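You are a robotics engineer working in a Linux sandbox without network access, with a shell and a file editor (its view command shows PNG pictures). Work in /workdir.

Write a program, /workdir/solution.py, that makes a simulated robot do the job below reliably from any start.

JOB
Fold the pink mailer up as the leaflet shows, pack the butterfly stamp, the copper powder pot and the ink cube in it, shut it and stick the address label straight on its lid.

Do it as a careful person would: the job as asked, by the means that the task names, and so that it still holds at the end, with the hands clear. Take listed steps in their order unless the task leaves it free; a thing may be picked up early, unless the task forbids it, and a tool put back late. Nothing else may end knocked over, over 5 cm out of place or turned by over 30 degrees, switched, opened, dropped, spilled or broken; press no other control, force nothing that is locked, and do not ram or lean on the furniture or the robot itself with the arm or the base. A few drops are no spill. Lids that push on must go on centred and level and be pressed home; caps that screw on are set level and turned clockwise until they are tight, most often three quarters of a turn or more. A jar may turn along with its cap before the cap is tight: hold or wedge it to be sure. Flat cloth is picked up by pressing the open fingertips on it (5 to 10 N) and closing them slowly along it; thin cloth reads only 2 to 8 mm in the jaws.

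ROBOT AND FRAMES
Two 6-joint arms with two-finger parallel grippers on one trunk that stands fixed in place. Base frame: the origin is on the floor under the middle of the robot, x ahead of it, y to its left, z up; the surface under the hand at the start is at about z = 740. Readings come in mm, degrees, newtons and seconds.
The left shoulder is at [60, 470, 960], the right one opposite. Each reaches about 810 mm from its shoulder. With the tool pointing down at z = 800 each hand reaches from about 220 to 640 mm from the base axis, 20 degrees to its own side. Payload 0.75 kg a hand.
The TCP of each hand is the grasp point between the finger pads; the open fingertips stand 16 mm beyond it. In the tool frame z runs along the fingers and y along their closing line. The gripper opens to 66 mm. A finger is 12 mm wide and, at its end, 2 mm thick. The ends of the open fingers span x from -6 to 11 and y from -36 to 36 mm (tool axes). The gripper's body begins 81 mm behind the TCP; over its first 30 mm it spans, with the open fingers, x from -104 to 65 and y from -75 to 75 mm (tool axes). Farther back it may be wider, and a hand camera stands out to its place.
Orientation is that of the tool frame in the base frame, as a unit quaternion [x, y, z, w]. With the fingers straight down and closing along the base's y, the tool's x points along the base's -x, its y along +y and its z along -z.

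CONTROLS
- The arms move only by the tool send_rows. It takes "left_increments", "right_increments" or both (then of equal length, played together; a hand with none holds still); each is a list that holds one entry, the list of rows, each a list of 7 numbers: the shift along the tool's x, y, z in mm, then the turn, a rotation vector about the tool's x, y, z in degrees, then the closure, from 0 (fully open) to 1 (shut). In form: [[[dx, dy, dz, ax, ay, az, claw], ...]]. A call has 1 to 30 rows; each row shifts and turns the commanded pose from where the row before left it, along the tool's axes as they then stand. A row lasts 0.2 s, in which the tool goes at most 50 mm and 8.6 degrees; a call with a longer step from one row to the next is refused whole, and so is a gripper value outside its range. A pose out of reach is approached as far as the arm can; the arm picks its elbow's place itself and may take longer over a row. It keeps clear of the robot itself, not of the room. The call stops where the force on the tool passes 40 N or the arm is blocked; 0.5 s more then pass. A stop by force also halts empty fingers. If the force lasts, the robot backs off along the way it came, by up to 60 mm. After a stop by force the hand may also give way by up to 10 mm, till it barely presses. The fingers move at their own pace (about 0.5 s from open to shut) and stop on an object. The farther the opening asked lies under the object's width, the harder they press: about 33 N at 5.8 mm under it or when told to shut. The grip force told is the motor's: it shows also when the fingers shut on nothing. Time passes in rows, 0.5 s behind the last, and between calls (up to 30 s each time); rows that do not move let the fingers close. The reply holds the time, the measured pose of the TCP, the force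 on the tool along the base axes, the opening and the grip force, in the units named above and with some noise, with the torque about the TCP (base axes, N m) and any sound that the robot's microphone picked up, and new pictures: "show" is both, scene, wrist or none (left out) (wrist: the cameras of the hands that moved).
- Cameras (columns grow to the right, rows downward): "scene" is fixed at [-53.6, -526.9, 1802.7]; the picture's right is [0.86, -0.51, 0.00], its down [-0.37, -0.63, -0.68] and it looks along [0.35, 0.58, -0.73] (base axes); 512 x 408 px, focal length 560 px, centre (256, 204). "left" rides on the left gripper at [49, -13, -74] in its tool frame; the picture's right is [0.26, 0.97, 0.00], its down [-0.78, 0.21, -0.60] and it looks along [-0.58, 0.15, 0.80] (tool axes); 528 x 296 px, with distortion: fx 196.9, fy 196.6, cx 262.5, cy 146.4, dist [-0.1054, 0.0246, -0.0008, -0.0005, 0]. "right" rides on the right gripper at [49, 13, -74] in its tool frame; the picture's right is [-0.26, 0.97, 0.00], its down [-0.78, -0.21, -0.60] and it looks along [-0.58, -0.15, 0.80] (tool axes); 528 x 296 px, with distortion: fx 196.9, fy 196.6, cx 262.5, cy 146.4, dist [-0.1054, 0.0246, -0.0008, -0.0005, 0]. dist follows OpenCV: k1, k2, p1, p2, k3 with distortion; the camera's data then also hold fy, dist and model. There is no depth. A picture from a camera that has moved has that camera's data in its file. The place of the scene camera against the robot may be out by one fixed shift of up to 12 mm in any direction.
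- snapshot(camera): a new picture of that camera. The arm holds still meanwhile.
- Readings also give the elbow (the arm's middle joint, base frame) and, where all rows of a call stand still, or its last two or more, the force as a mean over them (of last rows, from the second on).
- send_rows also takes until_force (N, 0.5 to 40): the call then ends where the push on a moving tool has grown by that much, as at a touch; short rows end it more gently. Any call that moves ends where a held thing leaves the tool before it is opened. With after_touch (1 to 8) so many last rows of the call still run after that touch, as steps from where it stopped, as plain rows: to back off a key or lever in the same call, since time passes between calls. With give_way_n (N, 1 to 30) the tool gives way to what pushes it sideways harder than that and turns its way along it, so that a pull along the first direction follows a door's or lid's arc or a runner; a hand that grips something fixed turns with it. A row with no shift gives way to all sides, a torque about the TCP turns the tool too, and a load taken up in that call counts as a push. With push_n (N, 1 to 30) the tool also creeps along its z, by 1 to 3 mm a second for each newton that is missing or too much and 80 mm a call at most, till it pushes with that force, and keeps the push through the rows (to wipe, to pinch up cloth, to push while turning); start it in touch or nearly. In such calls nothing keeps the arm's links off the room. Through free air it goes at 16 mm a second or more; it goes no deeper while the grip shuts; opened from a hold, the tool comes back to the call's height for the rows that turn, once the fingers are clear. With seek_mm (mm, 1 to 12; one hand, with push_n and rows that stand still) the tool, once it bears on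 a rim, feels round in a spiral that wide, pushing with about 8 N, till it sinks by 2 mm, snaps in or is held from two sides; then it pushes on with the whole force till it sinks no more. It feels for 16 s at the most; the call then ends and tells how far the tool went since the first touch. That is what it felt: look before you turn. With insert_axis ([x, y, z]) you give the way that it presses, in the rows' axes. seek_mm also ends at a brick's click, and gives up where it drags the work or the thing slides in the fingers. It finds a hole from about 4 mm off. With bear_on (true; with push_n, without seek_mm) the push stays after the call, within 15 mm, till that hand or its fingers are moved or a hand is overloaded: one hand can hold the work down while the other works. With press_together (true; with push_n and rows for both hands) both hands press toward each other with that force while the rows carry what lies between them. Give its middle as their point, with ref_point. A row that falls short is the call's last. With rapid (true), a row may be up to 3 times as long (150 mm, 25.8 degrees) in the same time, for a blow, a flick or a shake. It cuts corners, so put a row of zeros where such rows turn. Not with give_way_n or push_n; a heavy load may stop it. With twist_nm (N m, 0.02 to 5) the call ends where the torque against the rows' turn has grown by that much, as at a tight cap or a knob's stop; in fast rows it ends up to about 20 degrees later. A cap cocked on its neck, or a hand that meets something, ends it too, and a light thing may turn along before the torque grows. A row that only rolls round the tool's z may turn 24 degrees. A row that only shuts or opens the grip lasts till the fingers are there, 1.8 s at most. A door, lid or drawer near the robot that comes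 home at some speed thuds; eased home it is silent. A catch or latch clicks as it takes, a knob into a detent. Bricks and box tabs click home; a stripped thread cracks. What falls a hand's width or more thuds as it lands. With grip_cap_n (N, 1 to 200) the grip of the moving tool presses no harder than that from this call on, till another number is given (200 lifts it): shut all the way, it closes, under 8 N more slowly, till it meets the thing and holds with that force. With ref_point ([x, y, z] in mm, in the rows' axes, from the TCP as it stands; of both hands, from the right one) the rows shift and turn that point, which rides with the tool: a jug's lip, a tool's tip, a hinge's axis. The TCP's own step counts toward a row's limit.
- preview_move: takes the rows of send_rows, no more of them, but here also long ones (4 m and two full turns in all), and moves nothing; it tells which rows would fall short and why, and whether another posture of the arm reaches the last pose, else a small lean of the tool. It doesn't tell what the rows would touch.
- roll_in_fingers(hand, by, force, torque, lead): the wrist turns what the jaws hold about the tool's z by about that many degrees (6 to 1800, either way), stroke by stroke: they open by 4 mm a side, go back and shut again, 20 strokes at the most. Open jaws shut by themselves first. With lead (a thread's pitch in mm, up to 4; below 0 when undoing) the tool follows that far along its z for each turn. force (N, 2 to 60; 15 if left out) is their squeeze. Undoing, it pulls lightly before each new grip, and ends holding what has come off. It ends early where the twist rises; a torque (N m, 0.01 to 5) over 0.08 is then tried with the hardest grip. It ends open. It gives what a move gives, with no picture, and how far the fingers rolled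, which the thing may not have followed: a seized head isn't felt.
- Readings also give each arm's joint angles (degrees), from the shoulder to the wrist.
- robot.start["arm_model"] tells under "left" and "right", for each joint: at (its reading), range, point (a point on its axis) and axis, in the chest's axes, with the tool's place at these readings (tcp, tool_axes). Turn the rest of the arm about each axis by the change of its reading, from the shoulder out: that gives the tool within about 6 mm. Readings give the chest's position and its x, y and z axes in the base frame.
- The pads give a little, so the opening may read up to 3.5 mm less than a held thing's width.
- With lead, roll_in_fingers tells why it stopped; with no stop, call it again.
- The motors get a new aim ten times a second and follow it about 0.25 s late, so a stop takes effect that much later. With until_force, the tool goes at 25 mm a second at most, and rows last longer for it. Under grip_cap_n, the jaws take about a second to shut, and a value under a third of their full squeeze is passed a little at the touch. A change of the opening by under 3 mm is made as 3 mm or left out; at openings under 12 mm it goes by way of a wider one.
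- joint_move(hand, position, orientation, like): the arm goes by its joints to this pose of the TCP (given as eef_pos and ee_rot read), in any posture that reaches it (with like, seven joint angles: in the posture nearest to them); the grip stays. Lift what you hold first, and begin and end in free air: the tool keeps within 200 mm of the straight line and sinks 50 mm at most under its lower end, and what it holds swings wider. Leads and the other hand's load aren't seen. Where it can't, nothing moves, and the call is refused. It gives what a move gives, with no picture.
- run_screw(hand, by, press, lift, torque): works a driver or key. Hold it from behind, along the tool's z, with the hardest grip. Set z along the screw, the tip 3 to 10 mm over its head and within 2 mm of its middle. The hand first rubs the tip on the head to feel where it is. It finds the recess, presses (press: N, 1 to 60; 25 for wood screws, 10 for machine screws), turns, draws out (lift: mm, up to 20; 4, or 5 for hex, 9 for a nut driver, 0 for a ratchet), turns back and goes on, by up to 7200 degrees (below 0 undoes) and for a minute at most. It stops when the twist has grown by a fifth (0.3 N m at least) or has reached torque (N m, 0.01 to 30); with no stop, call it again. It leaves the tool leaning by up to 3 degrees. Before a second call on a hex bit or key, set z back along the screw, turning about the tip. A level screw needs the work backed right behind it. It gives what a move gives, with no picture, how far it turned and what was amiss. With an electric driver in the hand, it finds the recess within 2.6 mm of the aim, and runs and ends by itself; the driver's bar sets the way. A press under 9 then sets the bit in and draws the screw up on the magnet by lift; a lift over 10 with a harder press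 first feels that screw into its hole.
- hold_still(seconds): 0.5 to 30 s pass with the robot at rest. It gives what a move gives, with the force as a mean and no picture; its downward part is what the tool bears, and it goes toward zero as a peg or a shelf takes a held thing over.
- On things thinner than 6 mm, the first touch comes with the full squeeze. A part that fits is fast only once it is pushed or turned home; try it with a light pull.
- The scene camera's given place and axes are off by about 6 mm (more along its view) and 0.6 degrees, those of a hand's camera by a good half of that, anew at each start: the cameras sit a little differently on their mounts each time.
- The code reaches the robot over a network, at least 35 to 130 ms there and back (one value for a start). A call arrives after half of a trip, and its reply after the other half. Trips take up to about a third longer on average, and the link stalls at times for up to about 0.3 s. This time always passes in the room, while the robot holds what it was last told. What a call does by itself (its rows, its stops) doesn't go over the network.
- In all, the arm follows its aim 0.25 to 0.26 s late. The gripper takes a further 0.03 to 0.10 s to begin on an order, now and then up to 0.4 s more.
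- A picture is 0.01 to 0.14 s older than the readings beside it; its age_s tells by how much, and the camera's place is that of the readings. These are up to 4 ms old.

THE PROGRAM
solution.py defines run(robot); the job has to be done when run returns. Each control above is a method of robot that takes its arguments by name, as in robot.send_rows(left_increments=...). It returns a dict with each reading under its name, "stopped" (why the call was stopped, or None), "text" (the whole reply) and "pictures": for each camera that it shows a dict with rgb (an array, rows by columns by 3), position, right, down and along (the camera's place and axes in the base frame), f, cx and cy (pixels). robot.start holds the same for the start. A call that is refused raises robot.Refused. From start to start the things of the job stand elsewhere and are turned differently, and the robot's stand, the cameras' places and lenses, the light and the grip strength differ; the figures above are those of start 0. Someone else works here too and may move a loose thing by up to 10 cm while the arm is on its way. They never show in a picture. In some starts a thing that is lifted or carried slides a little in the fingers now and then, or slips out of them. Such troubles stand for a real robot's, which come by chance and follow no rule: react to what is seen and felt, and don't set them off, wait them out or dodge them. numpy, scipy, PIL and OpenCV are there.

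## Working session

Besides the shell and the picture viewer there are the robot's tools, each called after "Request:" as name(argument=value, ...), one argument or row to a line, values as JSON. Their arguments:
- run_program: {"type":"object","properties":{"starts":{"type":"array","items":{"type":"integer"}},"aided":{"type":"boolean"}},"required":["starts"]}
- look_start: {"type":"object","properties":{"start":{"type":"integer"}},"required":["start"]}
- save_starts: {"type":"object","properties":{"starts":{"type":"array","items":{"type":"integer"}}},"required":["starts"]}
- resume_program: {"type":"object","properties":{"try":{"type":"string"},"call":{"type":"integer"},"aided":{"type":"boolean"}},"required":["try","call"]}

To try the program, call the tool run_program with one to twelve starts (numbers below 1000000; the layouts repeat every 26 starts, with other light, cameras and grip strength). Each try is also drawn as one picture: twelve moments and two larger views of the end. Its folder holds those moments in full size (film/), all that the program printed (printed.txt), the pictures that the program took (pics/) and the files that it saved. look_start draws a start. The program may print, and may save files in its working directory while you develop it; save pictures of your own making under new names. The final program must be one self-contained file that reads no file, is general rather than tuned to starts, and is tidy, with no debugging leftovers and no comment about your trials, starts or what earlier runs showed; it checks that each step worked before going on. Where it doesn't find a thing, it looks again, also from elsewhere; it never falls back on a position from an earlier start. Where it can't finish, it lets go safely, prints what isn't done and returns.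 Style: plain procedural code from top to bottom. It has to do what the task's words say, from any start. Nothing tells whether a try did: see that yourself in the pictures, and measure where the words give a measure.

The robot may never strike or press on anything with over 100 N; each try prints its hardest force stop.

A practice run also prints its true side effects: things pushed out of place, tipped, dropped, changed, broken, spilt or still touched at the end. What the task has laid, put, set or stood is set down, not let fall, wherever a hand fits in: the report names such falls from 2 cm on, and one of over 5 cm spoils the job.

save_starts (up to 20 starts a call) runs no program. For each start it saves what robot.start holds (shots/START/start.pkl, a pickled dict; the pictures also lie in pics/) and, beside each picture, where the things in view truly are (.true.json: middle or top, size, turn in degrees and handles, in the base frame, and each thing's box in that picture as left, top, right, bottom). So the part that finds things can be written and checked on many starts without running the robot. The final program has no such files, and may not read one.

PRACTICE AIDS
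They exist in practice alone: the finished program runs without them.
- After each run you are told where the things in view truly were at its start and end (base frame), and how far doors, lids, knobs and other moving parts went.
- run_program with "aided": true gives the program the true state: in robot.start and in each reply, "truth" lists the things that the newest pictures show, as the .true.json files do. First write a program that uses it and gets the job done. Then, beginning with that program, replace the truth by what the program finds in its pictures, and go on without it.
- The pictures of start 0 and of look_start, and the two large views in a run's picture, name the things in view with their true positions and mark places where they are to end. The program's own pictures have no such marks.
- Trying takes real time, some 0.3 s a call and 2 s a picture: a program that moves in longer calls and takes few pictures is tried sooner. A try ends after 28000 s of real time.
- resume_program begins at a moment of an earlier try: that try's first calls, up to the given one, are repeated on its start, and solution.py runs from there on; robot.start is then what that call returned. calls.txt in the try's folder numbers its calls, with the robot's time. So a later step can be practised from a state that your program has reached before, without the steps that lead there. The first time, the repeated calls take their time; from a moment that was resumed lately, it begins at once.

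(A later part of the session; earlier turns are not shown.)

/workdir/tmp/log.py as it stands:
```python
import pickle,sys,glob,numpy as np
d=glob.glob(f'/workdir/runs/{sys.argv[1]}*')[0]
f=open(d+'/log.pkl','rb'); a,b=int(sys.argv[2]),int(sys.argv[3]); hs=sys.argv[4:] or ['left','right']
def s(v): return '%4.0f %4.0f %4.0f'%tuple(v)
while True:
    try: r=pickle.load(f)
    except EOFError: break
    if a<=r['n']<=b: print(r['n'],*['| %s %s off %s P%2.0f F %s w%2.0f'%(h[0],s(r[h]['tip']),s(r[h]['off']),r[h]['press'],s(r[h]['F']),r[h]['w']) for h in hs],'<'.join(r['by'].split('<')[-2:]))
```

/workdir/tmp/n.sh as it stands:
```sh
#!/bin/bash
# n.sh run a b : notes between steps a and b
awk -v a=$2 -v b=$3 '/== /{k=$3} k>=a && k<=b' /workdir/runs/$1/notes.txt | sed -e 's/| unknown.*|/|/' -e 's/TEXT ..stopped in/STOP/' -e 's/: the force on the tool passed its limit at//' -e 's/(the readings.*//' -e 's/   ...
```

Request:
run_program(
  starts=[1015,1016,1017,1018],
  aided=true,
)

```text
start 1015: the program ran to its end; ended at 1452 s after 729 calls; force stops 0; side effects: none; picture: runs/091_start1015/film.png
truly, at the start (base frame, mm): pink mailer middle [357.0, -11.0, 741.0], turned -63.0 degrees; butterfly stamp middle [574.0, 283.0, 752.0], turned 64.0 degrees; pink mailer inside top [360.0, -9.0, 743.0], turned -63.0 degrees; copper powder pot middle [419.0, 319.0, 758.0], turned -157.0 degrees; ink cube middle [307.0, 289.0, 750.0], turned 61.0 degrees; address label middle [432.0, -408.0, 815.0], turned -91.0 degrees; pink mailer left back ear middle [377.0, 119.0, 741.0], turned to 0.0 degrees (shut 90.0, open 0.0); pink mailer right front ear middle [337.0, -141.0, 741.0], turned to -0.0 degrees (shut 90.0, open 0.0); pink mailer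 left lid wing middle [452.0, 145.0, 741.0], turned to 0.0 degrees (shut 90.0, open 0.0); pink mailer left inner wall middle [278.0, 144.0, 741.0], turned to -0.0 degrees (shut 90.0, open 0.0); pink mailer left wall top middle [291.0, 118.0, 741.0], turned to -0.0 degrees (shut 90.0, open 0.0); pink mailer front wall middle [287.0, -46.0, 741.0], turned to 0.0 degrees (shut 90.0, open 0.0); pink mailer right outer wall middle [408.0, -114.0, 741.0], turned to -0.0 degrees (shut 90.0, open 0.0); pink mailer left outer wall middle [305.0, 92.0, 741.0], turned to -0.0 degrees (shut 90.0, open 0.0); pink mailer right wall top middle [422.0, -140.0, 741.0], turned to -0.0 degrees (shut 90.0, open 0.0); pink mailer right inner wall middle [435.0, -166.0, 741.0], turned to -0.0 degrees (shut 90.0, open 0.0)
truly, at the end (base frame, mm): address label middle [405.0, -26.0, 794.0], turned -92.0 degrees; label feeder middle [470.0, -409.0, 777.0], turned -91.0 degrees; pink mailer left wall top middle [411.0, 85.0, 794.0], turned to 94.7 degrees (shut 90.0, open 0.0); pink mailer right wall top middle [405.0, -85.0, 794.0], turned to 91.6 degrees (shut 90.0, open 0.0); pink mailer left outer wall middle [412.0, 88.0, 768.0], turned to 89.5 degrees (shut 90.0, open 0.0); pink mailer right inner wall middle [405.0, -81.0, 769.0], turned to 87.7 degrees (shut 90.0, open 0.0); pink mailer left lid wing middle [412.0, 73.0, 773.0], turned to 101.2 degrees (shut 90.0, open 0.0); pink mailer front wall middle [357.0, 2.0, 768.0], turned to 89.3 degrees (shut 90.0, open 0.0); pink mailer lid middle [409.0, 0.0, 792.0], turned to 91.5 degrees (shut 90.0, open 0.0)
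truly, parts that move: pink mailer left back ear turns from 90 (shut) to 0 (open) degrees: 0 at the start, 0 to 172 on the way, 89.4 at the end; pink mailer right front ear turns from 90 (shut) to 0 (open) degrees: -0 at the start, -57.2 to 172 on the way, 89.4 at the end; pink mailer left lid wing turns from 90 (shut) to 0 (open) degrees: 0 at the start, 0 to 172 on the way, 101.2 at the end; pink mailer left inner wall turns from 90 (shut) to 0 (open) degrees: -0 at the start, -0 to 106.4 on the way, 84.5 at the end; pink mailer left wall top turns from 90 (shut) to 0 (open) degrees: -0 at the start, -0 to 98.9 on the way, 94.7 at the end; pink mailer front wall turns from 90 (shut) to 0 (open) degrees: 0 at the start, 0 to 155.1 on the way, 89.3 at the end; pink mailer right outer wall turns from 90 (shut) to 0 (open) degrees: -0 at the start, -0.1 to 90.5 on the way, 89.5 at the end; pink mailer left outer wall turns from 90 (shut) to 0 (open) degrees: -0 at the start, -0 to 90.5 on the way, 89.5 at the end
step 4 (turn the blank) took 3 tries
Trouble while trying to fold the right front ear: the left hand has not got to [390.   7. 752.]
step 10 (fold the right front ear) took 2 tries
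ended after step 27, call 729, 1822 s real

start 1016: the program ran to its end; ended at 1424 s after 716 calls; force stops 1, the hardest at 40 N; side effects: none; picture: runs/091_start1016/film.png
truly, at the start (base frame, mm): pink mailer middle [355.0, 160.0, 741.0], turned -115.0 degrees; butterfly stamp middle [561.0, 366.0, 752.0], turned -155.0 degrees; pink mailer inside top [358.0, 158.0, 743.0], turned -115.0 degrees; copper powder pot middle [362.0, 469.0, 758.0], turned 43.0 degrees; ink cube middle [326.0, 382.0, 750.0], turned 35.0 degrees; address label middle [344.0, -286.0, 815.0], turned -90.0 degrees; pink mailer right wall top middle [293.0, 29.0, 741.0], turned to -0.0 degrees (shut 90.0, open 0.0); pink mailer right outer wall middle [306.0, 56.0, 741.0], turned to -0.0 degrees (shut 90.0, open 0.0); pink mailer right inner wall middle [281.0, 2.0, 741.0], turned to -0.0 degrees (shut 90.0, open 0.0); pink mailer right front ear middle [240.0, 95.0, 741.0], turned to -0.0 degrees (shut 90.0, open 0.0); pink mailer right back ear middle [378.0, 30.0, 741.0], turned to 0.0 degrees (shut 90.0, open 0.0); pink mailer front wall middle [284.0, 193.0, 741.0], turned to 0.0 degrees (shut 90.0, open 0.0); pink mailer back wall middle [425.0, 127.0, 741.0], turned to -0.0 degrees (shut 90.0, open 0.0); pink mailer right lid wing middle [454.0, 7.0, 741.0], turned to 0.0 degrees (shut 90.0, open 0.0); pink mailer lid middle [494.0, 94.0, 741.0], turned to -0.0 degrees (shut 90.0, open 0.0); pink mailer left front ear middle [331.0, 289.0, 741.0], turned to -0.0 degrees (shut 90.0, open 0.0)
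truly, at the end (base frame, mm): address label middle [398.0, -23.0, 794.0], turned -92.0 degrees; label feeder middle [382.0, -286.0, 777.0], turned -90.0 degrees; pink mailer right wall top middle [398.0, -87.0, 795.0], turned to 89.1 degrees (shut 90.0, open 0.0); pink mailer left wall top middle [401.0, 83.0, 794.0], turned to 94.8 degrees (shut 90.0, open 0.0); pink mailer right outer wall middle [398.0, -91.0, 768.0], turned to 89.5 degrees (shut 90.0, open 0.0); pink mailer left outer wall middle [401.0, 86.0, 768.0], turned to 89.5 degrees (shut 90.0, open 0.0); pink mailer right inner wall middle [398.0, -84.0, 769.0], turned to 90.1 degrees (shut 90.0, open 0.0); pink mailer left inner wall middle [401.0, 79.0, 768.0], turned to 84.4 degrees (shut 90.0, open 0.0); pink mailer left lid wing middle [402.0, 74.0, 773.0], turned to 92.7 degrees (shut 90.0, open 0.0); pink mailer lid middle [400.0, -2.0, 792.0], turned to 91.5 degrees (shut 90.0, open 0.0); pink mailer front wall middle [348.0, -1.0, 768.0], turned to 89.3 degrees (shut 90.0, open 0.0); pink mailer tuck flap middle [351.0, -1.0, 767.0], turned to 88.0 degrees (shut 90.0, open 0.0)
truly, parts that move: pink mailer right wall top turns from 90 (shut) to 0 (open) degrees: -0 at the start, -0 to 99 on the way, 89.1 at the end; pink mailer right outer wall turns from 90 (shut) to 0 (open) degrees: -0 at the start, -0 to 90.5 on the way, 89.5 at the end; pink mailer right inner wall turns from 90 (shut) to 0 (open) degrees: -0 at the start, -0 to 107.5 on the way, 90.1 at the end; pink mailer right front ear turns from 90 (shut) to 0 (open) degrees: -0 at the start, -40 to 169.3 on the way, 89.4 at the end; pink mailer right back ear turns from 90 (shut) to 0 (open) degrees: 0 at the start, 0 to 172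 on the way, 90 at the end; pink mailer front wall turns from 90 (shut) to 0 (open) degrees: 0 at the start, 0 to 150 on the way, 89.3 at the end; pink mailer back wall turns from 90 (shut) to 0 (open) degrees: -0 at the start, -0 to 91.4 on the way, 91.2 at the end; pink mailer right lid wing turns from 90 (shut) to 0 (open) degrees: 0 at the start, 0 to 172 on the way, 93.3 at the end
step 4 (turn the blank) took 3 tries
ended after step 27, call 716, 1793 s real

start 1017: the program ran to its end; ended at 1491 s after 741 calls; force stops 0; side effects: none; picture: runs/091_start1017/film.png
truly, at the start (base frame, mm): pink mailer middle [334.0, 90.0, 741.0], turned -117.0 degrees; butterfly stamp middle [308.0, 331.0, 752.0], turned 8.0 degrees; pink mailer inside top [338.0, 88.0, 743.0], turned -117.0 degrees; copper powder pot middle [473.0, 387.0, 758.0], turned -101.0 degrees; ink cube middle [511.0, 316.0, 750.0], turned -158.0 degrees; address label middle [561.0, -263.0, 815.0], turned -81.0 degrees; pink mailer right back ear middle [354.0, -40.0, 741.0], turned to 0.0 degrees (shut 90.0, open 0.0); pink mailer back wall middle [404.0, 55.0, 741.0], turned to -0.0 degrees (shut 90.0, open 0.0); pink mailer right outer wall middle [282.0, -12.0, 741.0], turned to -0.0 degrees (shut 90.0, open 0.0); pink mailer right wall top middle [268.0, -39.0, 741.0], turned to -0.0 degrees (shut 90.0, open 0.0); pink mailer right lid wing middle [429.0, -66.0, 741.0], turned to 0.0 degrees (shut 90.0, open 0.0); pink mailer lid middle [472.0, 20.0, 741.0], turned to -0.0 degrees (shut 90.0, open 0.0); pink mailer right inner wall middle [255.0, -65.0, 741.0], turned to -0.0 degrees (shut 90.0, open 0.0); pink mailer front wall middle [265.0, 125.0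, 741.0], turned to 0.0 degrees (shut 90.0, open 0.0); pink mailer left back ear middle [451.0, 151.0, 741.0], turned to 0.0 degrees (shut 90.0, open 0.0); pink mailer tuck flap middle [537.0, -13.0, 741.0], turned to -0.0 degrees (shut 90.0, open 0.0)
truly, at the end (base frame, mm): address label middle [411.0, -32.0, 794.0], turned -90.0 degrees; pink mailer right wall top middle [406.0, -95.0, 794.0], turned to 93.0 degrees (shut 90.0, open 0.0); pink mailer right outer wall middle [406.0, -98.0, 768.0], turned to 89.5 degrees (shut 90.0, open 0.0); pink mailer right inner wall middle [406.0, -91.0, 768.0], turned to 86.2 degrees (shut 90.0, open 0.0); pink mailer left wall top middle [405.0, 75.0, 794.0], turned to 93.4 degrees (shut 90.0, open 0.0); label feeder middle [599.0, -257.0, 777.0], turned -81.0 degrees; pink mailer left outer wall middle [405.0, 79.0, 768.0], turned to 89.5 degrees (shut 90.0, open 0.0); pink mailer left lid wing middle [406.0, 66.0, 773.0], turned to 93.4 degrees (shut 90.0, open 0.0); pink mailer lid middle [406.0, -10.0, 792.0], turned to 91.5 degrees (shut 90.0, open 0.0); pink mailer front wall middle [354.0, -10.0, 768.0], turned to 89.3 degrees (shut 90.0, open 0.0)
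truly, parts that move: pink mailer right back ear turns from 90 (shut) to 0 (open) degrees: 0 at the start, 0 to 172 on the way, 90.2 at the end; pink mailer back wall turns from 90 (shut) to 0 (open) degrees: -0 at the start, -0 to 91.4 on the way, 91.2 at the end; pink mailer right outer wall turns from 90 (shut) to 0 (open) degrees: -0 at the start, -0 to 90.5 on the way, 89.5 at the end; pink mailer right wall top turns from 90 (shut) to 0 (open) degrees: -0 at the start, -0 to 99 on the way, 93 at the end; pink mailer right lid wing turns from 90 (shut) to 0 (open) degrees: 0 at the start, 0 to 172 on the way, 93.5 at the end; pink mailer lid turns from 90 (shut) to 0 (open) degrees: -0 at the start, -1 to 91.5 on the way, 91.5 at the end; pink mailer right inner wall turns from 90 (shut) to 0 (open) degrees: -0 at the start, -0 to 106.2 on the way, 86.2 at the end; pink mailer front wall turns from 90 (shut) to 0 (open) degrees: 0 at the start, 0 to 159.9 on the way, 89.3 at the end
step 4 (turn the blank) took 3 tries
step 6 (fold the right back ear) took 2 tries
ended after step 27, call 741, 1868 s real

start 1018: the program ran to its end; ended at 1371 s after 675 calls; force stops 0; side effects: none; picture: runs/091_start1018/film.png
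truly, at the start (base frame, mm): pink mailer middle [389.0, 38.0, 741.0], turned -69.0 degrees; butterfly stamp middle [601.0, 391.0, 752.0], turned 26.0 degrees; pink mailer inside top [393.0, 40.0, 743.0], turned -69.0 degrees; copper powder pot middle [349.0, 332.0, 758.0], turned -75.0 degrees; ink cube middle [505.0, 496.0, 750.0], turned 10.0 degrees; address label middle [425.0, -275.0, 815.0], turned -61.0 degrees; pink mailer right front ear middle [356.0, -89.0, 741.0], turned to -0.0 degrees (shut 90.0, open 0.0); pink mailer front wall middle [317.0, 11.0, 741.0], turned to 0.0 degrees (shut 90.0, open 0.0); pink mailer right outer wall middle [430.0, -69.0, 741.0], turned to -0.0 degrees (shut 90.0, open 0.0); pink mailer right wall top middle [441.0, -97.0, 741.0], turned to -0.0 degrees (shut 90.0, open 0.0); pink mailer right inner wall middle [451.0, -124.0, 741.0], turned to -0.0 degrees (shut 90.0, open 0.0); pink mailer right back ear middle [499.0, -34.0, 741.0], turned to 0.0 degrees (shut 90.0, open 0.0); pink mailer back wall middle [462.0, 66.0, 741.0], turned to -0.0 degrees (shut 90.0, open 0.0); pink mailer left front ear middle [280.0, 111.0, 741.0], turned to -0.0 degrees (shut 90.0, open 0.0); pink mailer left inner wall middle [327.0, 201.0, 741.0], turned to -0.0 degrees (shut 90.0, open 0.0); label feeder middle [458.0, -257.0, 777.0], turned -61.0 degrees
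truly, at the end (base frame, mm): address label middle [397.0, -7.0, 794.0], turned -89.0 degrees; label feeder middle [458.0, -257.0, 777.0], turned -61.0 degrees; pink mailer left wall top middle [390.0, 99.0, 794.0], turned to 94.0 degrees (shut 90.0, open 0.0); pink mailer left outer wall middle [390.0, 102.0, 768.0], turned to 89.5 degrees (shut 90.0, open 0.0); pink mailer right wall top middle [395.0, -72.0, 794.0], turned to 93.1 degrees (shut 90.0, open 0.0); pink mailer left lid wing middle [391.0, 89.0, 773.0], turned to 93.7 degrees (shut 90.0, open 0.0); pink mailer right outer wall middle [396.0, -75.0, 768.0], turned to 89.5 degrees (shut 90.0, open 0.0); pink mailer right inner wall middle [395.0, -68.0, 768.0], turned to 86.2 degrees (shut 90.0, open 0.0); pink mailer lid middle [393.0, 14.0, 792.0], turned to 91.5 degrees (shut 90.0, open 0.0); pink mailer front wall middle [341.0, 12.0, 768.0], turned to 89.3 degrees (shut 90.0, open 0.0)
truly, parts that move: pink mailer right front ear turns from 90 (shut) to 0 (open) degrees: -0 at the start, -59.8 to 172 on the way, 89.4 at the end; pink mailer front wall turns from 90 (shut) to 0 (open) degrees: 0 at the start, 0 to 156.2 on the way, 89.3 at the end; pink mailer right outer wall turns from 90 (shut) to 0 (open) degrees: -0 at the start, -0 to 90.5 on the way, 89.5 at the end; pink mailer right wall top turns from 90 (shut) to 0 (open) degrees: -0 at the start, -0 to 99.1 on the way, 93.1 at the end; pink mailer right inner wall turns from 90 (shut) to 0 (open) degrees: -0 at the start, -0 to 105.7 on the way, 86.2 at the end; pink mailer right back ear turns from 90 (shut) to 0 (open) degrees: 0 at the start, 0 to 172 on the way, 89.4 at the end; pink mailer back wall turns from 90 (shut) to 0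 (open) degrees: -0 at the start, -0 to 91.4 on the way, 91.2 at the end; pink mailer left front ear turns from 90 (shut) to 0 (open) degrees: -0 at the start, -59.8 to 167.7 on the way, 89.4 at the end
ended after step 27, call 675, 1732 s real
```

```bash
cd /workdir && for s in 1015 1016 1017 1018; do echo "##### $s"; grep -E "TEXT|probe (right|left) wing" runs/091_start$s/notes.txt | grep -v -i "click" | cut -c1-220; grep -E "probe (right|left) wing" runs/091_start$s/notes.txt | cut -c1-220; done; echo; tmp/n.sh 091_start1015 9 11 220; tmp/n.sh 091_start1017 5 7 220
```

```text
##### 1015
 592   probe right wing [3. 2. 1.] Rwing=172 lid=2 Rtop=92 Ltop=85 Lin=94 Rin=88 Lout=90 Rout=90 T=2 | l off [-2.  0. -0.] w1.8 r off [2. 1. 1.] w6.0 CLICK
 651   probe left wing [ 2. -4. -2.] tuck=57 Lwing=172 lid=5 Ltop=85 Rwing=93 Lin=94 Lout=90 B=90 Rtop=92 F=90 T=4 | l off [ 0. -0.  3.] w6.8 r off [ 6.  4. -0.] w1.8 CLICK
##### 1016
 161 TEXT ['stopped in row 1 (right hand): the force on the tool passed its limit at 40 N (the readings are from after the stop); the commanded pose is now the measured one']
 428 TEXT ['stopped in row 12 (left hand): the held thing left the tool; the commanded pose is now the measured one']
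 589   probe right wing [ 3. -0.  1.] Rwing=172 Ltop=92 Rtop=89 Lin=87 Lout=90 Rin=90 B=90 | l off [-1.  0. -0.] w2.1 r off [-0. -1. -0.] w6.3 CLICK
 643   probe left wing [ 0. -3. -1.] tuck=56 Lwing=172 lid=2 Ltop=92 Rwing=93 Lin=87 Lout=90 B=90 Rtop=89 F=90 | l off [-2. -3. -2.] w5.9 r off [ 2.  1. -1.] w2.1 CLICK
##### 1017
 683 TEXT ['stopped in row 3 (right hand): the held thing left the tool; the commanded pose is now the measured one']
 613   probe right wing [ 3. -0.  1.] Rwing=172 Ltop=94 Rtop=93 Lin=86 B=89 Lout=90 Rin=86 | l off [-0.  0. -0.] w1.8 r off [ 2. -1. -0.] w6.2 CLICK
 662   probe left wing [ 3. -3. -0.] tuck=61 Lwing=172 lid=4 Ltop=93 Rwing=94 Lin=86 Lout=90 B=90 Rtop=93 F=90 T=2 | l off [-3. -2. -2.] w5.9 r off [-0.  1. -0.] w1.9 CLICK
##### 1018
 550   probe right wing [ 4. -0.  2.] Rwing=172 Rtop=93 Ltop=94 Rin=86 Lin=85 Rout=90 Lout=90 | l off [0. 1. 2.] w1.9 r off [ 2. -0. -1.] w6.1 CLICK
 601   probe left wing [ 2. -1. -0.] tuck=54 Lwing=172 Ltop=94 Rwing=93 Lin=85 Lout=90 B=90 Rtop=93 F=90 | l off [-2. -3. -2.] w5.8 r off [ 1.  1. -0.] w1.9 CLICK

 210 == 9 fold the front wall
 219 [390 0 -85] B=35 Lbe=90 Rbe=91 F=45 | moved [-0 0 0] err [ 1 -0 0] B~36 F~45 Rfe~1 | fold_front_wall:1640
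 223 probe 128 r41 F[ 7 -18 10] [-1 0 -0] B=35 F=140 Lbe=90 Rfe=-10 Rbe=91 Lfe=-10 | l off [ 0 -0 1] w0.0 r off [ -6 -14 -2] w0.0 
 225 probe 132 r41 F[ 5 -19 9] [-1 0 -0] B=35 F=144 Lbe=90 Rfe=-20 Rbe=91 Lfe=-20 | l off [ 0 -0 1] w0.0 r off [-11 -17 -2] w0.0 
 227 probe 135 r41 F[ 3 -19 11] [-1 0 -0] B=35 F=147 Lbe=90 Rfe=-27 Rbe=91 Lfe=-27 | l off [ 0 -0 1] w0.0 r off [-15 -20 -2] w0.0 
 229 probe 137 r41 F[ 0 -20 11] [-1 0 -0] B=35 F=148 Rfe=-32 Lbe=90 Rbe=91 Lfe=-32 | l off [ 0 -0 1] w0.0 r off [-17 -23 -0] w0.0 
 231 probe 144 r40 F[ 5 -25 11] [-0 1 0] B=35 F=155 Rfe=-57 Lbe=90 Rbe=91 Lfe=-57 | l off [ 0 -0 1] w0.0 r off [-17 -25 -2] w0.0 
 233 probe 146 r48 F[ 8 -10 6] [4 3 1] B=35 F=153 Rfe=-54 Lbe=90 Rbe=91 Lfe=-54 | l off [2 0 4] w0.0 r off [-16 -22 3] w0.0 
 235 probe 148 r50 F[ 3 1 10] [6 6 1] B=35 F=153 Rfe=-49 Lbe=90 Rbe=91 Lfe=-49 | l off [2 0 4] w0.0 r off [-18 -18 10] w0.0 
 239 [419 13 -80] F=89 B=35 Lbe=90 Rbe=91 Lfe=-30 Rfe=-30 | moved [28 12 5] err [-0 -0 0.1] B~36 F~89 | fold_front_wall:1654
 239 == 10 fold the right front ear
 253 [418 17 -80] Lfe=-30 Rfe=-30 Lbe=90 F=89 B=35 | moved [-1 5 -1] err [ 1 1 -0.4] B~34 F~90 | 
 259 [417 17 -80] F=88 B=35 Lfe=-30 Rfe=-30 Lbe=90 Rbe=91 | moved [-1 -0 0] err [ 0 0 -0.3] B~35 F~90 | fold_front_ear:1661
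 261 [416 18 -80] F=84 B=35 Lfe=-30 Rfe=-30 Lbe=90 Rbe=91 | moved [-1 1 0] err [ 1 -0 -0.3] B~35 F~82 | fold_front_ear:1663
 272 [415 19 -80] F=78 Rfe=90 B=35 Lfe=-30 Lbe=90 Rbe=91 | moved [-1 1 0] err [ 0 -0 0.4] B~35 F~83 | fold_front_ear:1670
 272 == 11 fold the left front ear
 281 [416 21 -80] F=78 Rfe=90 B=35 Rbe=91 Lfe=-30 Lbe=90 | moved [ 1 2 -0] err [ 2 1 -0.5] B~35 F~78 | fold_front_ear:1661
 283 [416 21 -80] F=78 Rfe=90 B=35 Rbe=91 Lfe=-30 Lbe=90 | moved [-0 -0 0] err [ 1 1 -0.4] B~35 F~78 | fold_front_ear:1663
 293 [415 20 -80] F=80 Rfe=90 Lfe=85 B=35 Rbe=91 Lbe=90 | moved [-1 -1 -0] err [ 0 1 -0.5] B~35 F~80 | fold_front_ear:1670
 101 == 5 fold the left back ear
 106 [322 94 -93] | moved [-0 -0 0] err [1 0 0.1] | fold_back_ear:1581
 116 [322 94 -93] Lbe=92 | moved [-0 -0 -0] err [ 1 -0 0.3] | fold_back_ear:1594
 116 == 6 fold the right back ear
 124 [323 94 -93] Lbe=92 | moved [ 1 0 -0] err [2 0 0.2] | fold_back_ear:1581
 136 [322 94 -93] Lbe=92 | moved [-1 0 0] err [1 0 0.2] | fold_back_ear:1594
 142 [323 94 -93] Lbe=92 | moved [ 1 -0 -0] err [2 0 0.2] | fold_back_ear:1581
 154 [323 96 -92] Lbe=91 Rbe=91 | moved [0 2 1] err [ 2 0 -0.2] | fold_back_ear:1594
 154 == 7 fold the back wall
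 163 [322 92 -92] Rbe=91 Lbe=91 | moved [-3 2 0] err [1 1 0.2] B~0 | fold_back_wall:1602
 175 [322 92 -91] Rbe=91 B=27 Lbe=90 | moved [-1 -0 1] err [2 0 0.6] B~29 | fold_back_wall:1608
 185 [391 96 -90] Rbe=91 B=23 Lbe=90 | moved [-9 6 1] err [1 1 0.3] B~23 | fold_back_wall:1602
 197 [390 94 -89] Rbe=91 B=38 Lbe=90 | moved [-1 -2 1] err [1 0 0.3] B~38 | fold_back_wall:1608
```

```bash
cd /workdir && sed -n '/^def fold_back_ear/,/^def side_creases/p' src/c_job.py; sed -n '/^def at(/,/^def wall_key/p' src/c_job.py
```

```text
def fold_back_ear(h):
    """Lift a back ear by the friction of a finger on its edge and fold it flat, so that it springs back to upright."""
    o, name = other(h), h + ' back ear'

    def ear(angle, radius, lead=0, tilt=8, width=66):
        return key(side_arc(h, 84.8, 74, angle, radius) + lead, sideways(h, tilt), width, finger=1)

    pin(o, -SIDE[h] * 34, 42, sideways(o, 20), name)
    inward = heading(S['place'][2] + 90 + 90 * SIDE[h])
    descend(h, ear(0, 54.4, 8 * UP))
    if S['fold'][name] < 18:
        lead = give(h, 9 * inward) * [1, 1, 0.6]
        glide(h, [ear(0, 54.4, -2.5 * UP), ear(0, 48.4, -2 * UP), ear(0, 48.4, lead - 2 * UP)], 2)
        glide(h, [ear(a, 48.4, lead - 2 * UP) for a in range(5, 56, 5)], 3)
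        glide(h, [ear(50, 62.4), ear(25, 60.4), ear(8, 56.4)])
    up = [ear(a, 48.4, 4 * inward - min(14, 48.4 * sin(a) - 6) * UP, 8, 66 - 36 * (a - 25) / 65)
          for a in np.linspace(25, 90, 9)]
    glide(h, up + [ear(a, 34, 2 * UP, 8 + 17 * (a - 90) / 90, 30) for a in np.linspace(105, 180, 8)], 6)
    glide(h, [ear(a, 34 + (180 - a) / 4, 0, 25, 30) for a in np.linspace(165, 90, 6)], 8)
    S['fold'][name] = 91
    look()
    return S['fold'][name] > 78


def fold_back_wall():
    """Break the back wall's crease by its standing ear: partly where the flat blank has room, then fully."""
    h, o = 'left', 'right'
    stage, angle, R = ('back', 64, sideways(o, 28, 6)) if S['fold']['back'] < 19 else ('front', 87, facing(o, 16))
    pin(o, 55, -22, R, stage, 15)
    take_ear('low ear', 1)
    turn_ear(angle, 2, 5)
    turn_ear(angle / 2 - 2, 1)
    aside(h)
    S['fold']['back'] = angle / 2 - 5
    look()
    return S['fold']['back'] > 33


def start_front_wall():
    """Rock the base up by the back wall, get a finger under the front wall and give that its first fold."""
    h = 'right'
    aside('left')
    look()
    rest = S['fold']['back']
    take_ear('low ear', 4)
    aside(h)
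    turn_ear(rest - 18, 4)
    S['fold'].update(back=rest, base=18)
    look()
    descend(h, under_key(-112, 45, 20, 56))
    glide(h, [under_key(-106, 10, 26), under_key(-78, 8, 34)], 8)
    let_go('left')
    pin('left', -10, 0, sideways('left', 33), force=20)
    keys = [key(front_arc(22, a, min(42, 28 + a / 5)) + 2 * UP, lean(105 + a / 4, 38 - a / 8, -90), 66 - a / 3,
                finger=1) for a in np.linspace(30, 102, 6)]
    glide(h, keys, 6)
    glide(h, [key(front_arc(22, a, r), keys[-1][1], 40, finger=1) for a, r in ((60, 46), (42, 56), (42, 70))], 8)
    S['fold']['front'] = 42
    look()
    return S['fold']['front'] > 28


def fold_front_wall():
    """Fold the front wall flat onto the base, so that it springs back to upright."""
    h = 'right'
    R = sideways(h)
    pin('left', -10, 33, sideways('left', 30, 9), 'front', 20)
    descend(h, key(at(28, -108, 20), R, 0))
    glide(h, [key(front_arc(28, a, 54, -7) - 14 * UP, R) for a in (42, 55, 70, 85)]
          + [key(front_arc(28, a, 44, ahead) + 2 * UP, R, 0, press)
             for a, ahead, press in ((100, -4, 0), (113, 0, 0), (132, 10, 4))])
    for _ in range(10):  # the wall is stiff from here on: keep the finger near its edge
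        _, v, z = local(where(h)[0]) - [0, -51.5, 0]
        angle = np.degrees(np.arctan2(z, -v))
        probe('%.0f r%.0f F%s' % (angle, np.hypot(v, z), (np.array(S['reply']['right_wrist_force']) @ Rz(S['place'][2])).round()))
        if angle > 147:
            break
        glide(h, [key(aimed(h)[0] + 0.8 * (front_arc(28, angle + 8, 43) - where(h)[0]), R, 0, 4)], 3)
    glide(h, [key(front_arc(28, a, 46 + (170 - a) / 4), R) for a in np.linspace(150, 90, 5)], 8)
    S['fold'].update({'front': 87, 'left front ear': -30, 'right front ear': -30})
    look()
    return angle > 140 and S['fold']['front'] > 70


def fold_front_ear(h):
    """Sweep a front ear round against the wall, which the other hand keeps leaning out a little."""
    s, o, name = SIDE[h], other(h), h + ' front ear'
    pin(o, 0, -29, sideways(o, 28), name)
    glide(o, [key(aimed(o)[0], sideways(o, 28, 5), 0, S[o]['press'])], 3, 3)
    look()
    R = sweep_key(h, 0)[1]
    descend(h, key(at(s * 108, -106, 70), R, 0), 100)
    glide(h, [key(at(s * 108, -96, 16), R)], 15, free=True)
    glide(h, [sweep_key(h, a) for a in np.r_[-40:36:15, 50:163:16]])
    glide(h, [sweep_key(h, 135, 20), sweep_key(h, 110, 45), sweep_key(h, 90, 80)], 8)
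    S['fold'][name] = 85
    look()
    return S['fold'][name] > 72


def square_up():
    """By the front wall, stand that upright and slide the mailer square to the place for its right side."""
    h = 'left'
    aside('right')
    aside(h)
    look()
    pinch(h, 'wall', front_key(S['fold']['front'] - S['fold']['base'], 36), 8, 75)
    glide(h, [front_key(a, 0, 9) for a in np.linspace(S['fold']['front'], 92, 4)], 3, 3)
    make_room(h, 'right side')
    glide(h, [key(aimed(h)[0], front_key(a)[1], 0, 11) for a in (95, 90)], 3, 2)
    S['fold'].update(front=88, base=0)
    aside(h)
    look()
    return S['fold']['front'] > 77 and in_place('right side', 4, 20)


def hold_for(h):
    """Have the other hand hold the mailer for the work on this one's side: by the finished side, or by the back ear."""
    o = other(h)
    if h == 'left':
        if not S[o]['holds']:
            pinch(o, 'wall', wall_key(o, 36), 8, 75)
            make_room(o, 'left side')
        return look()
    for _ in range(3):
        if S['fold']['base'] > 12 or S['fold']['front'] < 83:
            square_up()
        if not S[o]['holds']:
            take_ear('high ear', 6)
        turn_ear(84, 11)
        look()
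        slip = 84 - S['fold']['back']
        S['ear'].update(wall=S['ear']['wall'] - slip, slip=S['ear']['slip'] + slip)
        if S['ear']['slip'] < 10:
            return turn_ear(85, 11)  # leaning back a little, the lid lets the side pass
        aside(o)
        look()
    raise Failed('the back wall does not stand up')


def square_back_wall():
    """Stand the back wall where its ear is flush and the side's top fits in; the first finished side keeps it so."""
    if not S['latched']:
        turn_ear(88, 11)


def heel(h, angle):
    """Have the mailer tipped by an angle about its lower edge on the side of the hand that holds it."""
    (p, R), edge = aimed(h), at(SIDE[h] * 88, 0)
    Q = rotv(np.radians(SIDE[h] * (angle - S['heel'])) * heading(S['place'][2] + 90))
    S['heel'] = angle
    glide(h, [key(edge + Q @ (p - edge), Q @ R, None, S[h]['press'])], 3, 2)


def side_creases(h):
def at(u, v, z=0.0):
    """A point given in the mailer's frame, with z counted from the table."""
    return np.r_[S['place'][:2], TABLE] + Rz(S['place'][2]) @ [u, v, z]


def local(p):
    """A point's (u, v, z) in the mailer's frame."""
    return (p - at(0, 0)) @ Rz(S['place'][2])


def lean(azimuth, tilt, roll=0.0):
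    """Hand axes with the azimuth counted from the mailer's u."""
    return hand_axes(S['place'][2] + azimuth, tilt, roll)


def pitched(R, angle):
    """Hand axes turned about the mailer's u, the tips toward the lid."""
    return rotv(np.radians(angle) * heading(S['place'][2])) @ R


def sideways(h, tilt=30, pitch=0, roll=None):
    """Hand axes that lean in from the hand's own side, by default with the camera toward the robot."""
    return pitched(lean(90 + 90 * SIDE[h], tilt, 90 * SIDE[h] if roll is None else roll), pitch)


def facing(h, tilt=0):
    """Hand axes for work on a side, pitched so that the gripper's motor stays off the upright lid."""
    return sideways(h, tilt, np.interp(tilt, (15, 30), (30, 14)))


def side_arc(h, crease, v, angle, radius, ahead=0.0):
    """Point on the arc of a flap that folds in from the hand's side."""
    return at(SIDE[h] * (crease + radius * cos(angle) - ahead), v, radius * sin(angle))


def front_arc(u, angle, radius, ahead=0.0):
    """Point on the arc of the front wall."""
    return at(u, -51.5 - radius * cos(angle) + ahead, radius * sin(angle))


def ear_key(wall, style, width=None, press=0):
    """The left hand's grip on the standing back ear when the back wall is at that angle with the table."""
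    up, out, offset, roll = {'low ear': (25, 18, 22, 0), 'high ear': (30, 15, 50, 180)}[style]
    p = at(-84.8, 51.5 + up * cos(wall) - out * sin(wall), 1.4 + up * sin(wall) + out * cos(wall))
    return key(p, lean(90, wall - offset, roll), width, press)


def under_key(v, z, tilt, width=66):
    """The right hand's lower finger under the front wall."""
    return key(at(22, v, z), lean(105, tilt, -90), width, finger=1)


def sweep_key(h, angle, z=16):
    """Shut fingertips on the circle of a front ear."""
    R = sideways(h, np.interp(angle, (20, 80), (8, 24)), np.interp(angle, (20, 90, 150), (22, 0, -12)))
    return key(at(SIDE[h] * (84.8 + 33 * cos(angle)), -51.5 + 33 * sin(angle), z), R, 0)


def front_key(angle, width=None, press=0):
    """The left hand's grip on the front wall."""
    return key(front_arc(-28, angle, 30), sideways('left', 25, 90 - angle, 0), width, press)


def side_key(h, u, z, tilt, width, finger=-1):
    """The leading (-1) or the trailing (1) finger of the hand that rolls a side wall over."""
    return key(at(SIDE[h] * u, np.interp(z, (12, 28), (-6, -14)), z), facing(h, tilt + 0.3), width, finger=finger)


def wall_key(h, width=None, press=0):
```

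```bash
cd /workdir && cat > tmp/peaks.py <<'EOF'
import pickle, sys, numpy as np, collections
def load(f):
    out = []
    with open(f, 'rb') as fh:
        while True:
            try: out.append(pickle.load(fh))
            except EOFError: return out
tab = collections.defaultdict(list)
for run in sys.argv[1:]:
    best = {}
    for r in load('runs/%s/log.pkl' % run):
        for h in ('left', 'right'):
            F = np.linalg.norm(r[h]['F'])
            k = (r['by'].split('<')[-1].split(':')[0], h)
            if F > best.get(k, (0,))[0]:
                best[k] = (F, r['n'], r['by'], r[h]['press'])
    for k, v in best.items():
        tab[k].append(v)
for k, vs in tab.items():
    if max(v[0] for v in vs) > 28:
        top = max(vs)
        print('%-18s %-5s' % k, ' '.join('%.0f@%d' % v[:2] for v in vs), '|', top[2][-70:], 'press', top[3])
EOF
python3 tmp/peaks.py 091_start1015 091_start1016 091_start1017 091_start1018; tmp/n.sh 091_start1016 6 8 200; python3 tmp/log.py 091_start1016 152 166 right
```

```text
fold_back_ear      left  25@132 23@134 25@135 29@94 | glide<fold_back_ear:1586 press 0.0
fold_back_ear      right 30@104 30@133 28@147 29@115 | glide<fold_back_ear:1586 press 0.0
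fold_front_ear     right 32@280 26@277 20@286 28@247 | glide<pin<fold_front_ear:1661 press 18.0
roll_side          left  29@450 32@444 31@452 32@403 | glide<press_side<roll_side:1825 press 18.0
roll_side          right 31@369 29@372 28@381 27@345 | glide<press_side<roll_side:1825 press 18.0
shut_lid           left  27@665 27@657 29@674 28@622 | glide<settle<descend<shut_lid:1990 press 20.0
 119 == 6 fold the right back ear
 128 [334 114 -92] Lbe=91 | moved [-0 0 0] err [ 2 -1 0.3] | fold_back_ear:1581
 140 [334 116 -91] Lbe=91 Rbe=89 | moved [0 1 0] err [ 2 -0 0.3] | fold_back_ear:1594
 140 == 7 fold the back wall
 148 [334 115 -91] Rbe=89 Lbe=91 | moved [-0 -0 -0] err [ 2 -1 0.3] B~0 | fold_back_wall:1602
 161 STOP row 1 (right hand) 40 N 
 166 [334 113 -91] Rbe=89 B=26 Lbe=90 | moved [-1 -2 0] err [ 1 -1 0.3] B~26 | fold_back_wall:1608
 174 [391 113 -90] Rbe=89 B=23 Lbe=90 | moved [-9 3 1] err [1 1 0.4] B~24 | fold_back_wall:1602
 186 [391 112 -90] Rbe=89 B=38 Lbe=90 | moved [ 0 -0 -0] err [1 0 0.4] B~39 | fold_back_wall:1608
 186 == 8 lift the front wall
 187 [391 112 -90] Rbe=89 B=38 Lbe=90 | moved [-0 0 -0] err [1 0 0.3] B~38 F~2 | start_front_wall:1616
 197 [391 112 -91] Lbe=90 Lout=3 B=35 T=16 | moved [ 0 0 -1] err [2 0 0.1] B~34 F~-0 | start_front_wall:1622
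 216 [393 110 -89] B=35 F=43 Lbe=90 Rbe=89 | moved [ 3 -2 2] err [2 0 0.1] B~36 F~43 | start_front_wall:1632
152 | r   54  -21    5 off   -0    0    2 P15 F   -1    1   22 w 0 take_ear<fold_back_wall:1603
153 | r   54  -21    5 off   -0    0    2 P15 F   -1   -0   21 w 0 take_ear<fold_back_wall:1603
154 | r   54  -21    5 off   -0    0    2 P15 F   -3    0   21 w 0 take_ear<fold_back_wall:1603
155 | r   54  -21    5 off   -0    0    2 P15 F   -1    1   21 w 0 take_ear<fold_back_wall:1603
156 | r   54  -21    5 off   -0    1    2 P15 F   -3    0   21 w 0 take_ear<fold_back_wall:1603
157 | r   54  -21    5 off   -0    1    2 P15 F   -0    0   22 w 0 take_ear<fold_back_wall:1603
158 | r   54  -22    5 off   -1   -0    2 P15 F   -2    1   22 w 0 turn_ear<fold_back_wall:1604
159 | r   54  -22    5 off   -0    0    2 P15 F   -1    0   23 w 0 turn_ear<fold_back_wall:1605
160 | r   54  -22    5 off   -0    0    2 P15 F    1   -0   23 w 0 aside<fold_back_wall:1606
161 | r   52  -22    8 off   -3   -0    5 P15 F   -1    1    1 w 0 aside<fold_back_wall:1606
162 | r   54  -22    5 off   -1   -1    3 P12 F    1    0    9 w 0 aside<fold_back_wall:1606
163 | r   54  -22    5 off   -1   -1    3 P12 F    1   -0   10 w 0 aside<fold_back_wall:1606
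164 | r   54  -22    5 off   -1   -0    2 P12 F    1   -2   10 w 0 aside<fold_back_wall:1606
165 | r   54  -22    5 off   -1   -0    2 P12 F    1   -1   11 w 0 aside<fold_back_wall:1606
```

```bash
cd /workdir && grep -H -E "pack|Trouble|FAILED|Stopped" runs/0[6-9]*/printed.txt | cut -c1-200 | tail -50; sed -n '/^def others/,/^def turn_blank/p' src/c_job.py
```

```text
runs/068_start9/printed.txt:Trouble while trying to fold the front wall: stopped in row 25 (right hand): the force on the tool passed its limit at 40 N (the readings are from after the stop); the comm
runs/068_start9/printed.txt:Trouble while trying to fold the front wall: stopped in row 25 (right hand): the force on the tool passed its limit at 40 N (the readings are from after the stop); the comm
runs/068_start9/printed.txt:Trouble while trying to fold the front wall: stopped in row 2 (right hand): the force on the tool passed its limit at 40 N (the readings are from after the stop); the comma
runs/068_start9/printed.txt:FAILED step 9 could not fold the front wall at call 308: [417.  34. -84.] F=69 B=36 Lbe=91 Rbe=91
runs/069_start4/printed.txt:Trouble while trying to fold the front wall: stopped in row 25 (right hand): the force on the tool passed its limit at 40 N (the readings are from after the stop); the comm
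runs/069_start4/printed.txt:Trouble while trying to fold the front wall: stopped in row 25 (right hand): the force on the tool passed its limit at 40 N (the readings are from after the stop); the comm
runs/070_start4/printed.txt:Trouble while trying to fold the front wall: stopped in row 11 (right hand): the force on the tool passed its limit at 40 N (the readings are from after the stop); the comm
runs/072_start0/printed.txt:FAILED step 14 could not roll the right side over at call 456: [393. 147. -90.] F=89 B=90 Lfe=85 Lbe=91 Rfe=85 Rbe=91 Rout=55 Rtop=66 Rin=56
runs/072_start16/printed.txt:Trouble while trying to fold the right wing: the right wing has not come round
runs/072_start19/printed.txt:FAILED step 14 could not roll the right side over at call 453: [378. 151. -88.] F=89 B=89 Lfe=85 Lbe=91 Rfe=85 Rbe=91 Rout=45 Rtop=83 Rin=19
runs/072_start3/printed.txt:Trouble while trying to pack the butterfly stamp: the butterfly stamp is not in the fingers
runs/072_start3/printed.txt:step 19 (pack the butterfly stamp) took 2 tries
runs/072_start3/printed.txt:Trouble while trying to fold the tuck flap: the left wing has not come round
runs/072_start3/printed.txt:Trouble while trying to fold the tuck flap: the left wing has not come round
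runs/072_start3/printed.txt:FAILED step 24 could not fold the tuck flap at call 663: [425. -78. -92.] F=88 B=88 lid=2 tuck=23 Lfe=88 Lbe=88 Lout=90 Ltop=90 Lin=90 Lwing=100 Rfe=88 Rbe=88 Rout=90 Rtop=
runs/074_start0/printed.txt:Trouble while trying to stick the label on: the right hand cannot reach [251.  76. 890.]
runs/074_start0/printed.txt:FAILED step 27 could not stick the label on at call 676: [391.  51. -80.] F=88 B=88 lid=90 tuck=90 Lfe=88 Lbe=88 Lout=90 Ltop=90 Lin=90 Lwing=90 Rfe=88 Rbe=88 Rout=90 Rtop=
runs/074_start3/printed.txt:Trouble while trying to pack the butterfly stamp: stopped in row 7 (left hand): the held thing left the tool; the commanded pose is now the measured one
runs/074_start3/printed.txt:step 19 (pack the butterfly stamp) took 2 tries
runs/076_start18/printed.txt:Trouble while trying to roll the right side over: the back wall does not stand up
runs/076_start18/printed.txt:Trouble while trying to roll the right side over: the back wall does not stand up
runs/076_start21/printed.txt:Trouble while trying to pack the butterfly stamp: something lies where the thing is to stand
runs/076_start21/printed.txt:Trouble while trying to pack the butterfly stamp: the butterfly stamp is not to be found on the table
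runs/076_start21/printed.txt:step 19 (pack the butterfly stamp) took 3 tries
runs/076_start21/printed.txt:Trouble while trying to pack the copper powder pot: something lies where the thing is to stand
runs/076_start21/printed.txt:Trouble while trying to pack the copper powder pot: the copper powder pot is not to be found on the table
runs/076_start21/printed.txt:Trouble while trying to pack the copper powder pot: the copper powder pot is not to be found on the table
runs/076_start21/printed.txt:Trouble while trying to pack the copper powder pot: the copper powder pot is not to be found on the table
runs/076_start21/printed.txt:FAILED step 20 could not pack the copper powder pot at call 712: [409.   7. -92.] F=88 B=88 Lfe=88 Lbe=88 Lout=90 Ltop=90 Lin=90 Rfe=88 Rbe=88 Rout=90 Rtop=90 Rin=90
runs/076_start24/printed.txt:Trouble while trying to shut the lid: stopped in row 1 (right hand): the held thing left the tool; the commanded pose is now the measured one
runs/076_start4/printed.txt:Trouble while trying to take the label: the right hand has not got to [ 376. -308.  876.]
runs/077_start36/printed.txt:Trouble while trying to crease the left side: stopped in row 5 (right hand): the force on the tool passed its limit at 49 N (the readings are from after the stop); the com
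runs/078_start48/printed.txt:Trouble while trying to roll the right side over: stopped in row 5 (left hand): the force on the tool passed its limit at 49 N (the readings are from after the stop); the 
runs/078_start49/printed.txt:Trouble while trying to fold the left wing: the left wing has not come round
runs/081_start1003/printed.txt:Trouble while trying to roll the right side over: stopped in row 5 (left hand): the force on the tool passed its limit at 42 N (the readings are from after the stop); th
runs/081_start1004/printed.txt:Trouble while trying to pack the butterfly stamp: the butterfly stamp is not to be found on the table
runs/081_start1004/printed.txt:Trouble while trying to pack the butterfly stamp: the butterfly stamp is not to be found on the table
runs/081_start1004/printed.txt:Trouble while trying to pack the butterfly stamp: the butterfly stamp is not to be found on the table
runs/081_start1004/printed.txt:Trouble while trying to pack the butterfly stamp: the butterfly stamp is not to be found on the table
runs/081_start1004/printed.txt:Stopped: could not pack the butterfly stamp. Not done: pack the butterfly stamp; pack the copper powder pot; pack the ink cube; fold the right wing; fold the tuck flap; 
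runs/082_start1011/printed.txt:Trouble while trying to roll the right side over: stopped in row 5 (left hand): the force on the tool passed its limit at 43 N (the readings are from after the stop); th
runs/082_start1011/printed.txt:Stopped: could not roll the right side over. Not done: roll the right side over; latch the right side; crease the left side; roll the left side over; latch the left side
runs/083_start1003/printed.txt:Trouble while trying to roll the right side over: stopped in row 5 (left hand): the force on the tool passed its limit at 49 N (the readings are from after the stop); th
runs/083_start1011/printed.txt:Trouble while trying to roll the right side over: the inner wall has not come round
runs/083_start1011/printed.txt:Trouble while trying to roll the right side over: the left hand cannot reach [411.  97. 811.]
runs/083_start1011/printed.txt:Trouble while trying to roll the right side over: the left hand cannot reach [411.  97. 811.]
runs/083_start1011/printed.txt:FAILED step 14 could not roll the right side over at call 456: [342.   6. -90.] T=41 F=89 B=41 Lfe=85 Lbe=91 Rfe=85 Rbe=91 Rout=49 Rtop=68 Rin=37
runs/087_start1011/printed.txt:FAILED step 14 could not roll the right side over at call 488: [355.  10. -93.] F=89 B=92 Lfe=85 Lbe=91 Rfe=85 Rbe=91 Rout=51 Rtop=82 Rin=23
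runs/090_start1014/printed.txt:Trouble while trying to take the label: the right hand has not got to [ 423. -169.  876.]
runs/091_start1015/printed.txt:Trouble while trying to fold the right front ear: the left hand has not got to [390.   7. 752.]
def others(name):
    """What the left hand has to keep clear of while it deals with a thing."""
    return [n for n in S['seen'] if n != name] + [TRAY] * bool(S['latched'])


def best_azimuth(name, foot, azimuths):
    """The azimuth from which the left hand best takes or sets down a thing at that place, and its merit."""
    d = foot - S['left']['point'][1]

    def merit(azimuth):
        aslant = wrap(azimuth - np.degrees(np.arctan2(d[1], d[0])))  # the wrist's roll ends where this is nought
        room = hand_room('left', item_key(name, foot, azimuth, 66), others(name), np.outer((0, 30, 60, 90), UP))
        return min(*room, abs(aslant) - 15, 10) - 0.02 * abs(aslant - 45)

    return max(((azimuth, merit(azimuth)) for azimuth in azimuths), key=lambda option: option[1])


def cross(name, goal):
    """Bring the left hand to a key on its way to a thing or with it, as low as the tray and the other things allow."""
    h, arm = 'left', S['left']
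    here, balls = key(*aimed(h)), hand_balls(h, arm['opening'])
    if S['carrying']:
        balls = np.vstack([balls, [4, 0, 10, 32]])

    def risk(height):
        ends = [in_reach(h, over(k, z))[:2] for k in (here, goal) for z in range(110, height, 20)]
        lifted = tips_at(arm, in_reach(h, over(here, height))[0], arm['aim'] + arm['zero'])
        way = route(h, lifted, in_reach(h, over(goal, height)))
        poses = [(p - R @ TIP, R) for p, R in ends] + [fk(arm, q)[:2] for q in way]
        room = (gap(np.array([p + balls[:, :3] @ R.T for p, R in poses]), others(name)) - balls[:, 3]).min(1)
        return np.sum(np.maximum(14 - room, 0) ** 2) + 0.5 * height

    descend(h, goal, min(range(50 if S['carrying'] else 90, 271, 20), key=risk))


def draw_away(name):
    """Slide a thing away from the tray under a fingertip."""
    h, (top, yaw) = 'left', S['seen'][name]
    R, goal = sideways(h, 40, 0, 0), top + [0, 60, 0]
    descend(h, key(top + 10 * UP, R, 0))
    glide(h, [key(top, R), key(top, R, 0, 5), key(goal, R, 0, 5), key(goal, R)], 3)
    S['seen'][name] = goal, yaw


def in_tray(name):
    """Whether a thing was last seen inside the folded tray."""
    u, v, _ = local(S['seen'][name][0])
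    return bool(S['latched']) and abs(u) < 66 and abs(v) < 40


def pick_up(name):
    """Take a thing from the table with the left hand and tell how it is turned against the hand's azimuth."""
    h, just_found = 'left', False
    for _ in range(5):
        top, yaw = S['seen'][name]
        azimuths = np.arange(-180, 180, 10) if name == POT else yaw + np.arange(4) * 90
        azimuth, merit = best_azimuth(name, np.r_[top[:2], TABLE], azimuths)
        if in_tray(name):
            break
        if merit < 0 and S['latched'] and gap(top, [TRAY]) < 95:
            draw_away(name)
            just_found = False
            continue
        cross(name, over(item_key(name, np.r_[top[:2], TABLE], azimuth, 66), 62))
        if not (spot(name, h) or just_found):
            just_found = search(name)
            if not just_found:
                break
        elif np.linalg.norm(S['seen'][name][0] - top) < 12:
            top, seen_yaw = S['seen'][name]
            azimuth += 0 if name == POT else (seen_yaw - azimuth + 45) % 90 - 45
            goal = item_key(name, np.r_[top[:2], TABLE], azimuth, 66)
            settle(h, over(goal, 45))
            settle(h, goal)
            grip(h, 0, grip_cap_n=20)
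            if not 28 < S[h]['width'] < 54:
                raise Failed('the %s is not in the fingers' % name)
            S['carrying'] = name, key(*goal[:2])
            return seen_yaw - azimuth
    raise Failed('the %s is not to be found on the table' % name)


def set_down(goal):
    """Lower the thing in the left hand until it stands, let go and lift the hand."""
    h, (p, R) = 'left', goal[:2]
    if S[h]['width'] < 28:
        raise Failed('the thing has slipped out of the fingers')
    settle(h, key(p + 32 * UP, R))
    glide(h, [key(p + 15 * UP, R)], 4)
    height = where(h)[0][2] - p[2]
    for z in (9, 3, -3, -9):
        glide(h, [key(p + z * UP, R)], 4)
        before, height = height, where(h)[0][2] - p[2]
        if height > z + 3 and before - height < 2.5:
            break
    if height > 19:
        raise Failed('something lies where the thing is to stand')
    glide(h, [key(p + max(z, height - 3) * UP, R)], 2)
    S['carrying'] = None
    grip(h, S[h]['width'] + 9, grip_cap_n=200)
    rise(h, 75)


def working_area():
    """Balls (centres, radii) that the hands and the card will fill while the mailer is folded."""
    start = S['place'].copy()
    S['place'] = np.r_[at(0, 50)[:2] - [50, 0], -90]
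    P, r = [card_points({}, start)], []
    for stage in STAGES:
        shift, room = best_place(stage)
        bare, most = best_place(stage, [LABEL])
        S['place'][:2] += (shift if room > min(most, 9) - 3 else bare)[:2]
        keys, fold = needs(stage)
        P.append(card_points(fold, S['place']))
        r += [balls_at(h, k) for h, k in keys]
    S['place'] = start
    P = np.vstack(P)
    return np.vstack([P] + [b[0] for b in r]), np.concatenate([np.zeros(len(P))] + [b[1] for b in r])


def clear_space():
    """Move the things that lie in the way of the folding farther off."""
    P, r = working_area()
    for name, item in ITEMS.items():
        if (gap(P, [name]) - r).min() > 6:
            continue
        tops = np.array([S['seen'][n][0] for n in ITEMS])
        spots = np.mgrid[S['near'] + 75:S['far'] + 30:10, 100:tops[:, 1].max() + 25:10].reshape(2, -1).T
        rest = tops[[n != name for n in ITEMS], :2]
        low = P[:, 2] - r < TABLE + 45
        leaflet = np.maximum(S['far'] + 20 - spots[:, 0], np.abs(spots[:, 1] - at(0, 70)[1]) - 280)
        room = np.min([(np.linalg.norm(spots[:, None] - P[low, :2], axis=2) - r[low]).min(1) - 32,
                       np.linalg.norm(spots[:, None] - rest, axis=2).min(1) - 65, leaflet - 32], axis=0)
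        distance = np.linalg.norm(spots - S['seen'][name][0][:2], axis=1)
        foot = np.r_[spots[np.argmax(np.minimum(room, 25) - 0.02 * distance)], TABLE]
        probe('to %s room %.0f' % (foot, room[np.argmax(np.minimum(room, 25) - 0.02 * distance)]))
        turned = pick_up(name)
        azimuth = best_azimuth(name, foot, np.arange(-180, 180, 10))[0]
        goal = item_key(name, foot, azimuth)
        cross(name, over(goal, 50))
        set_down(goal)
        S['seen'][name] = foot + item['size'] * UP, azimuth + turned
        if not spot(name, 'left'):
            return False
    return True


def turn_blank():
```

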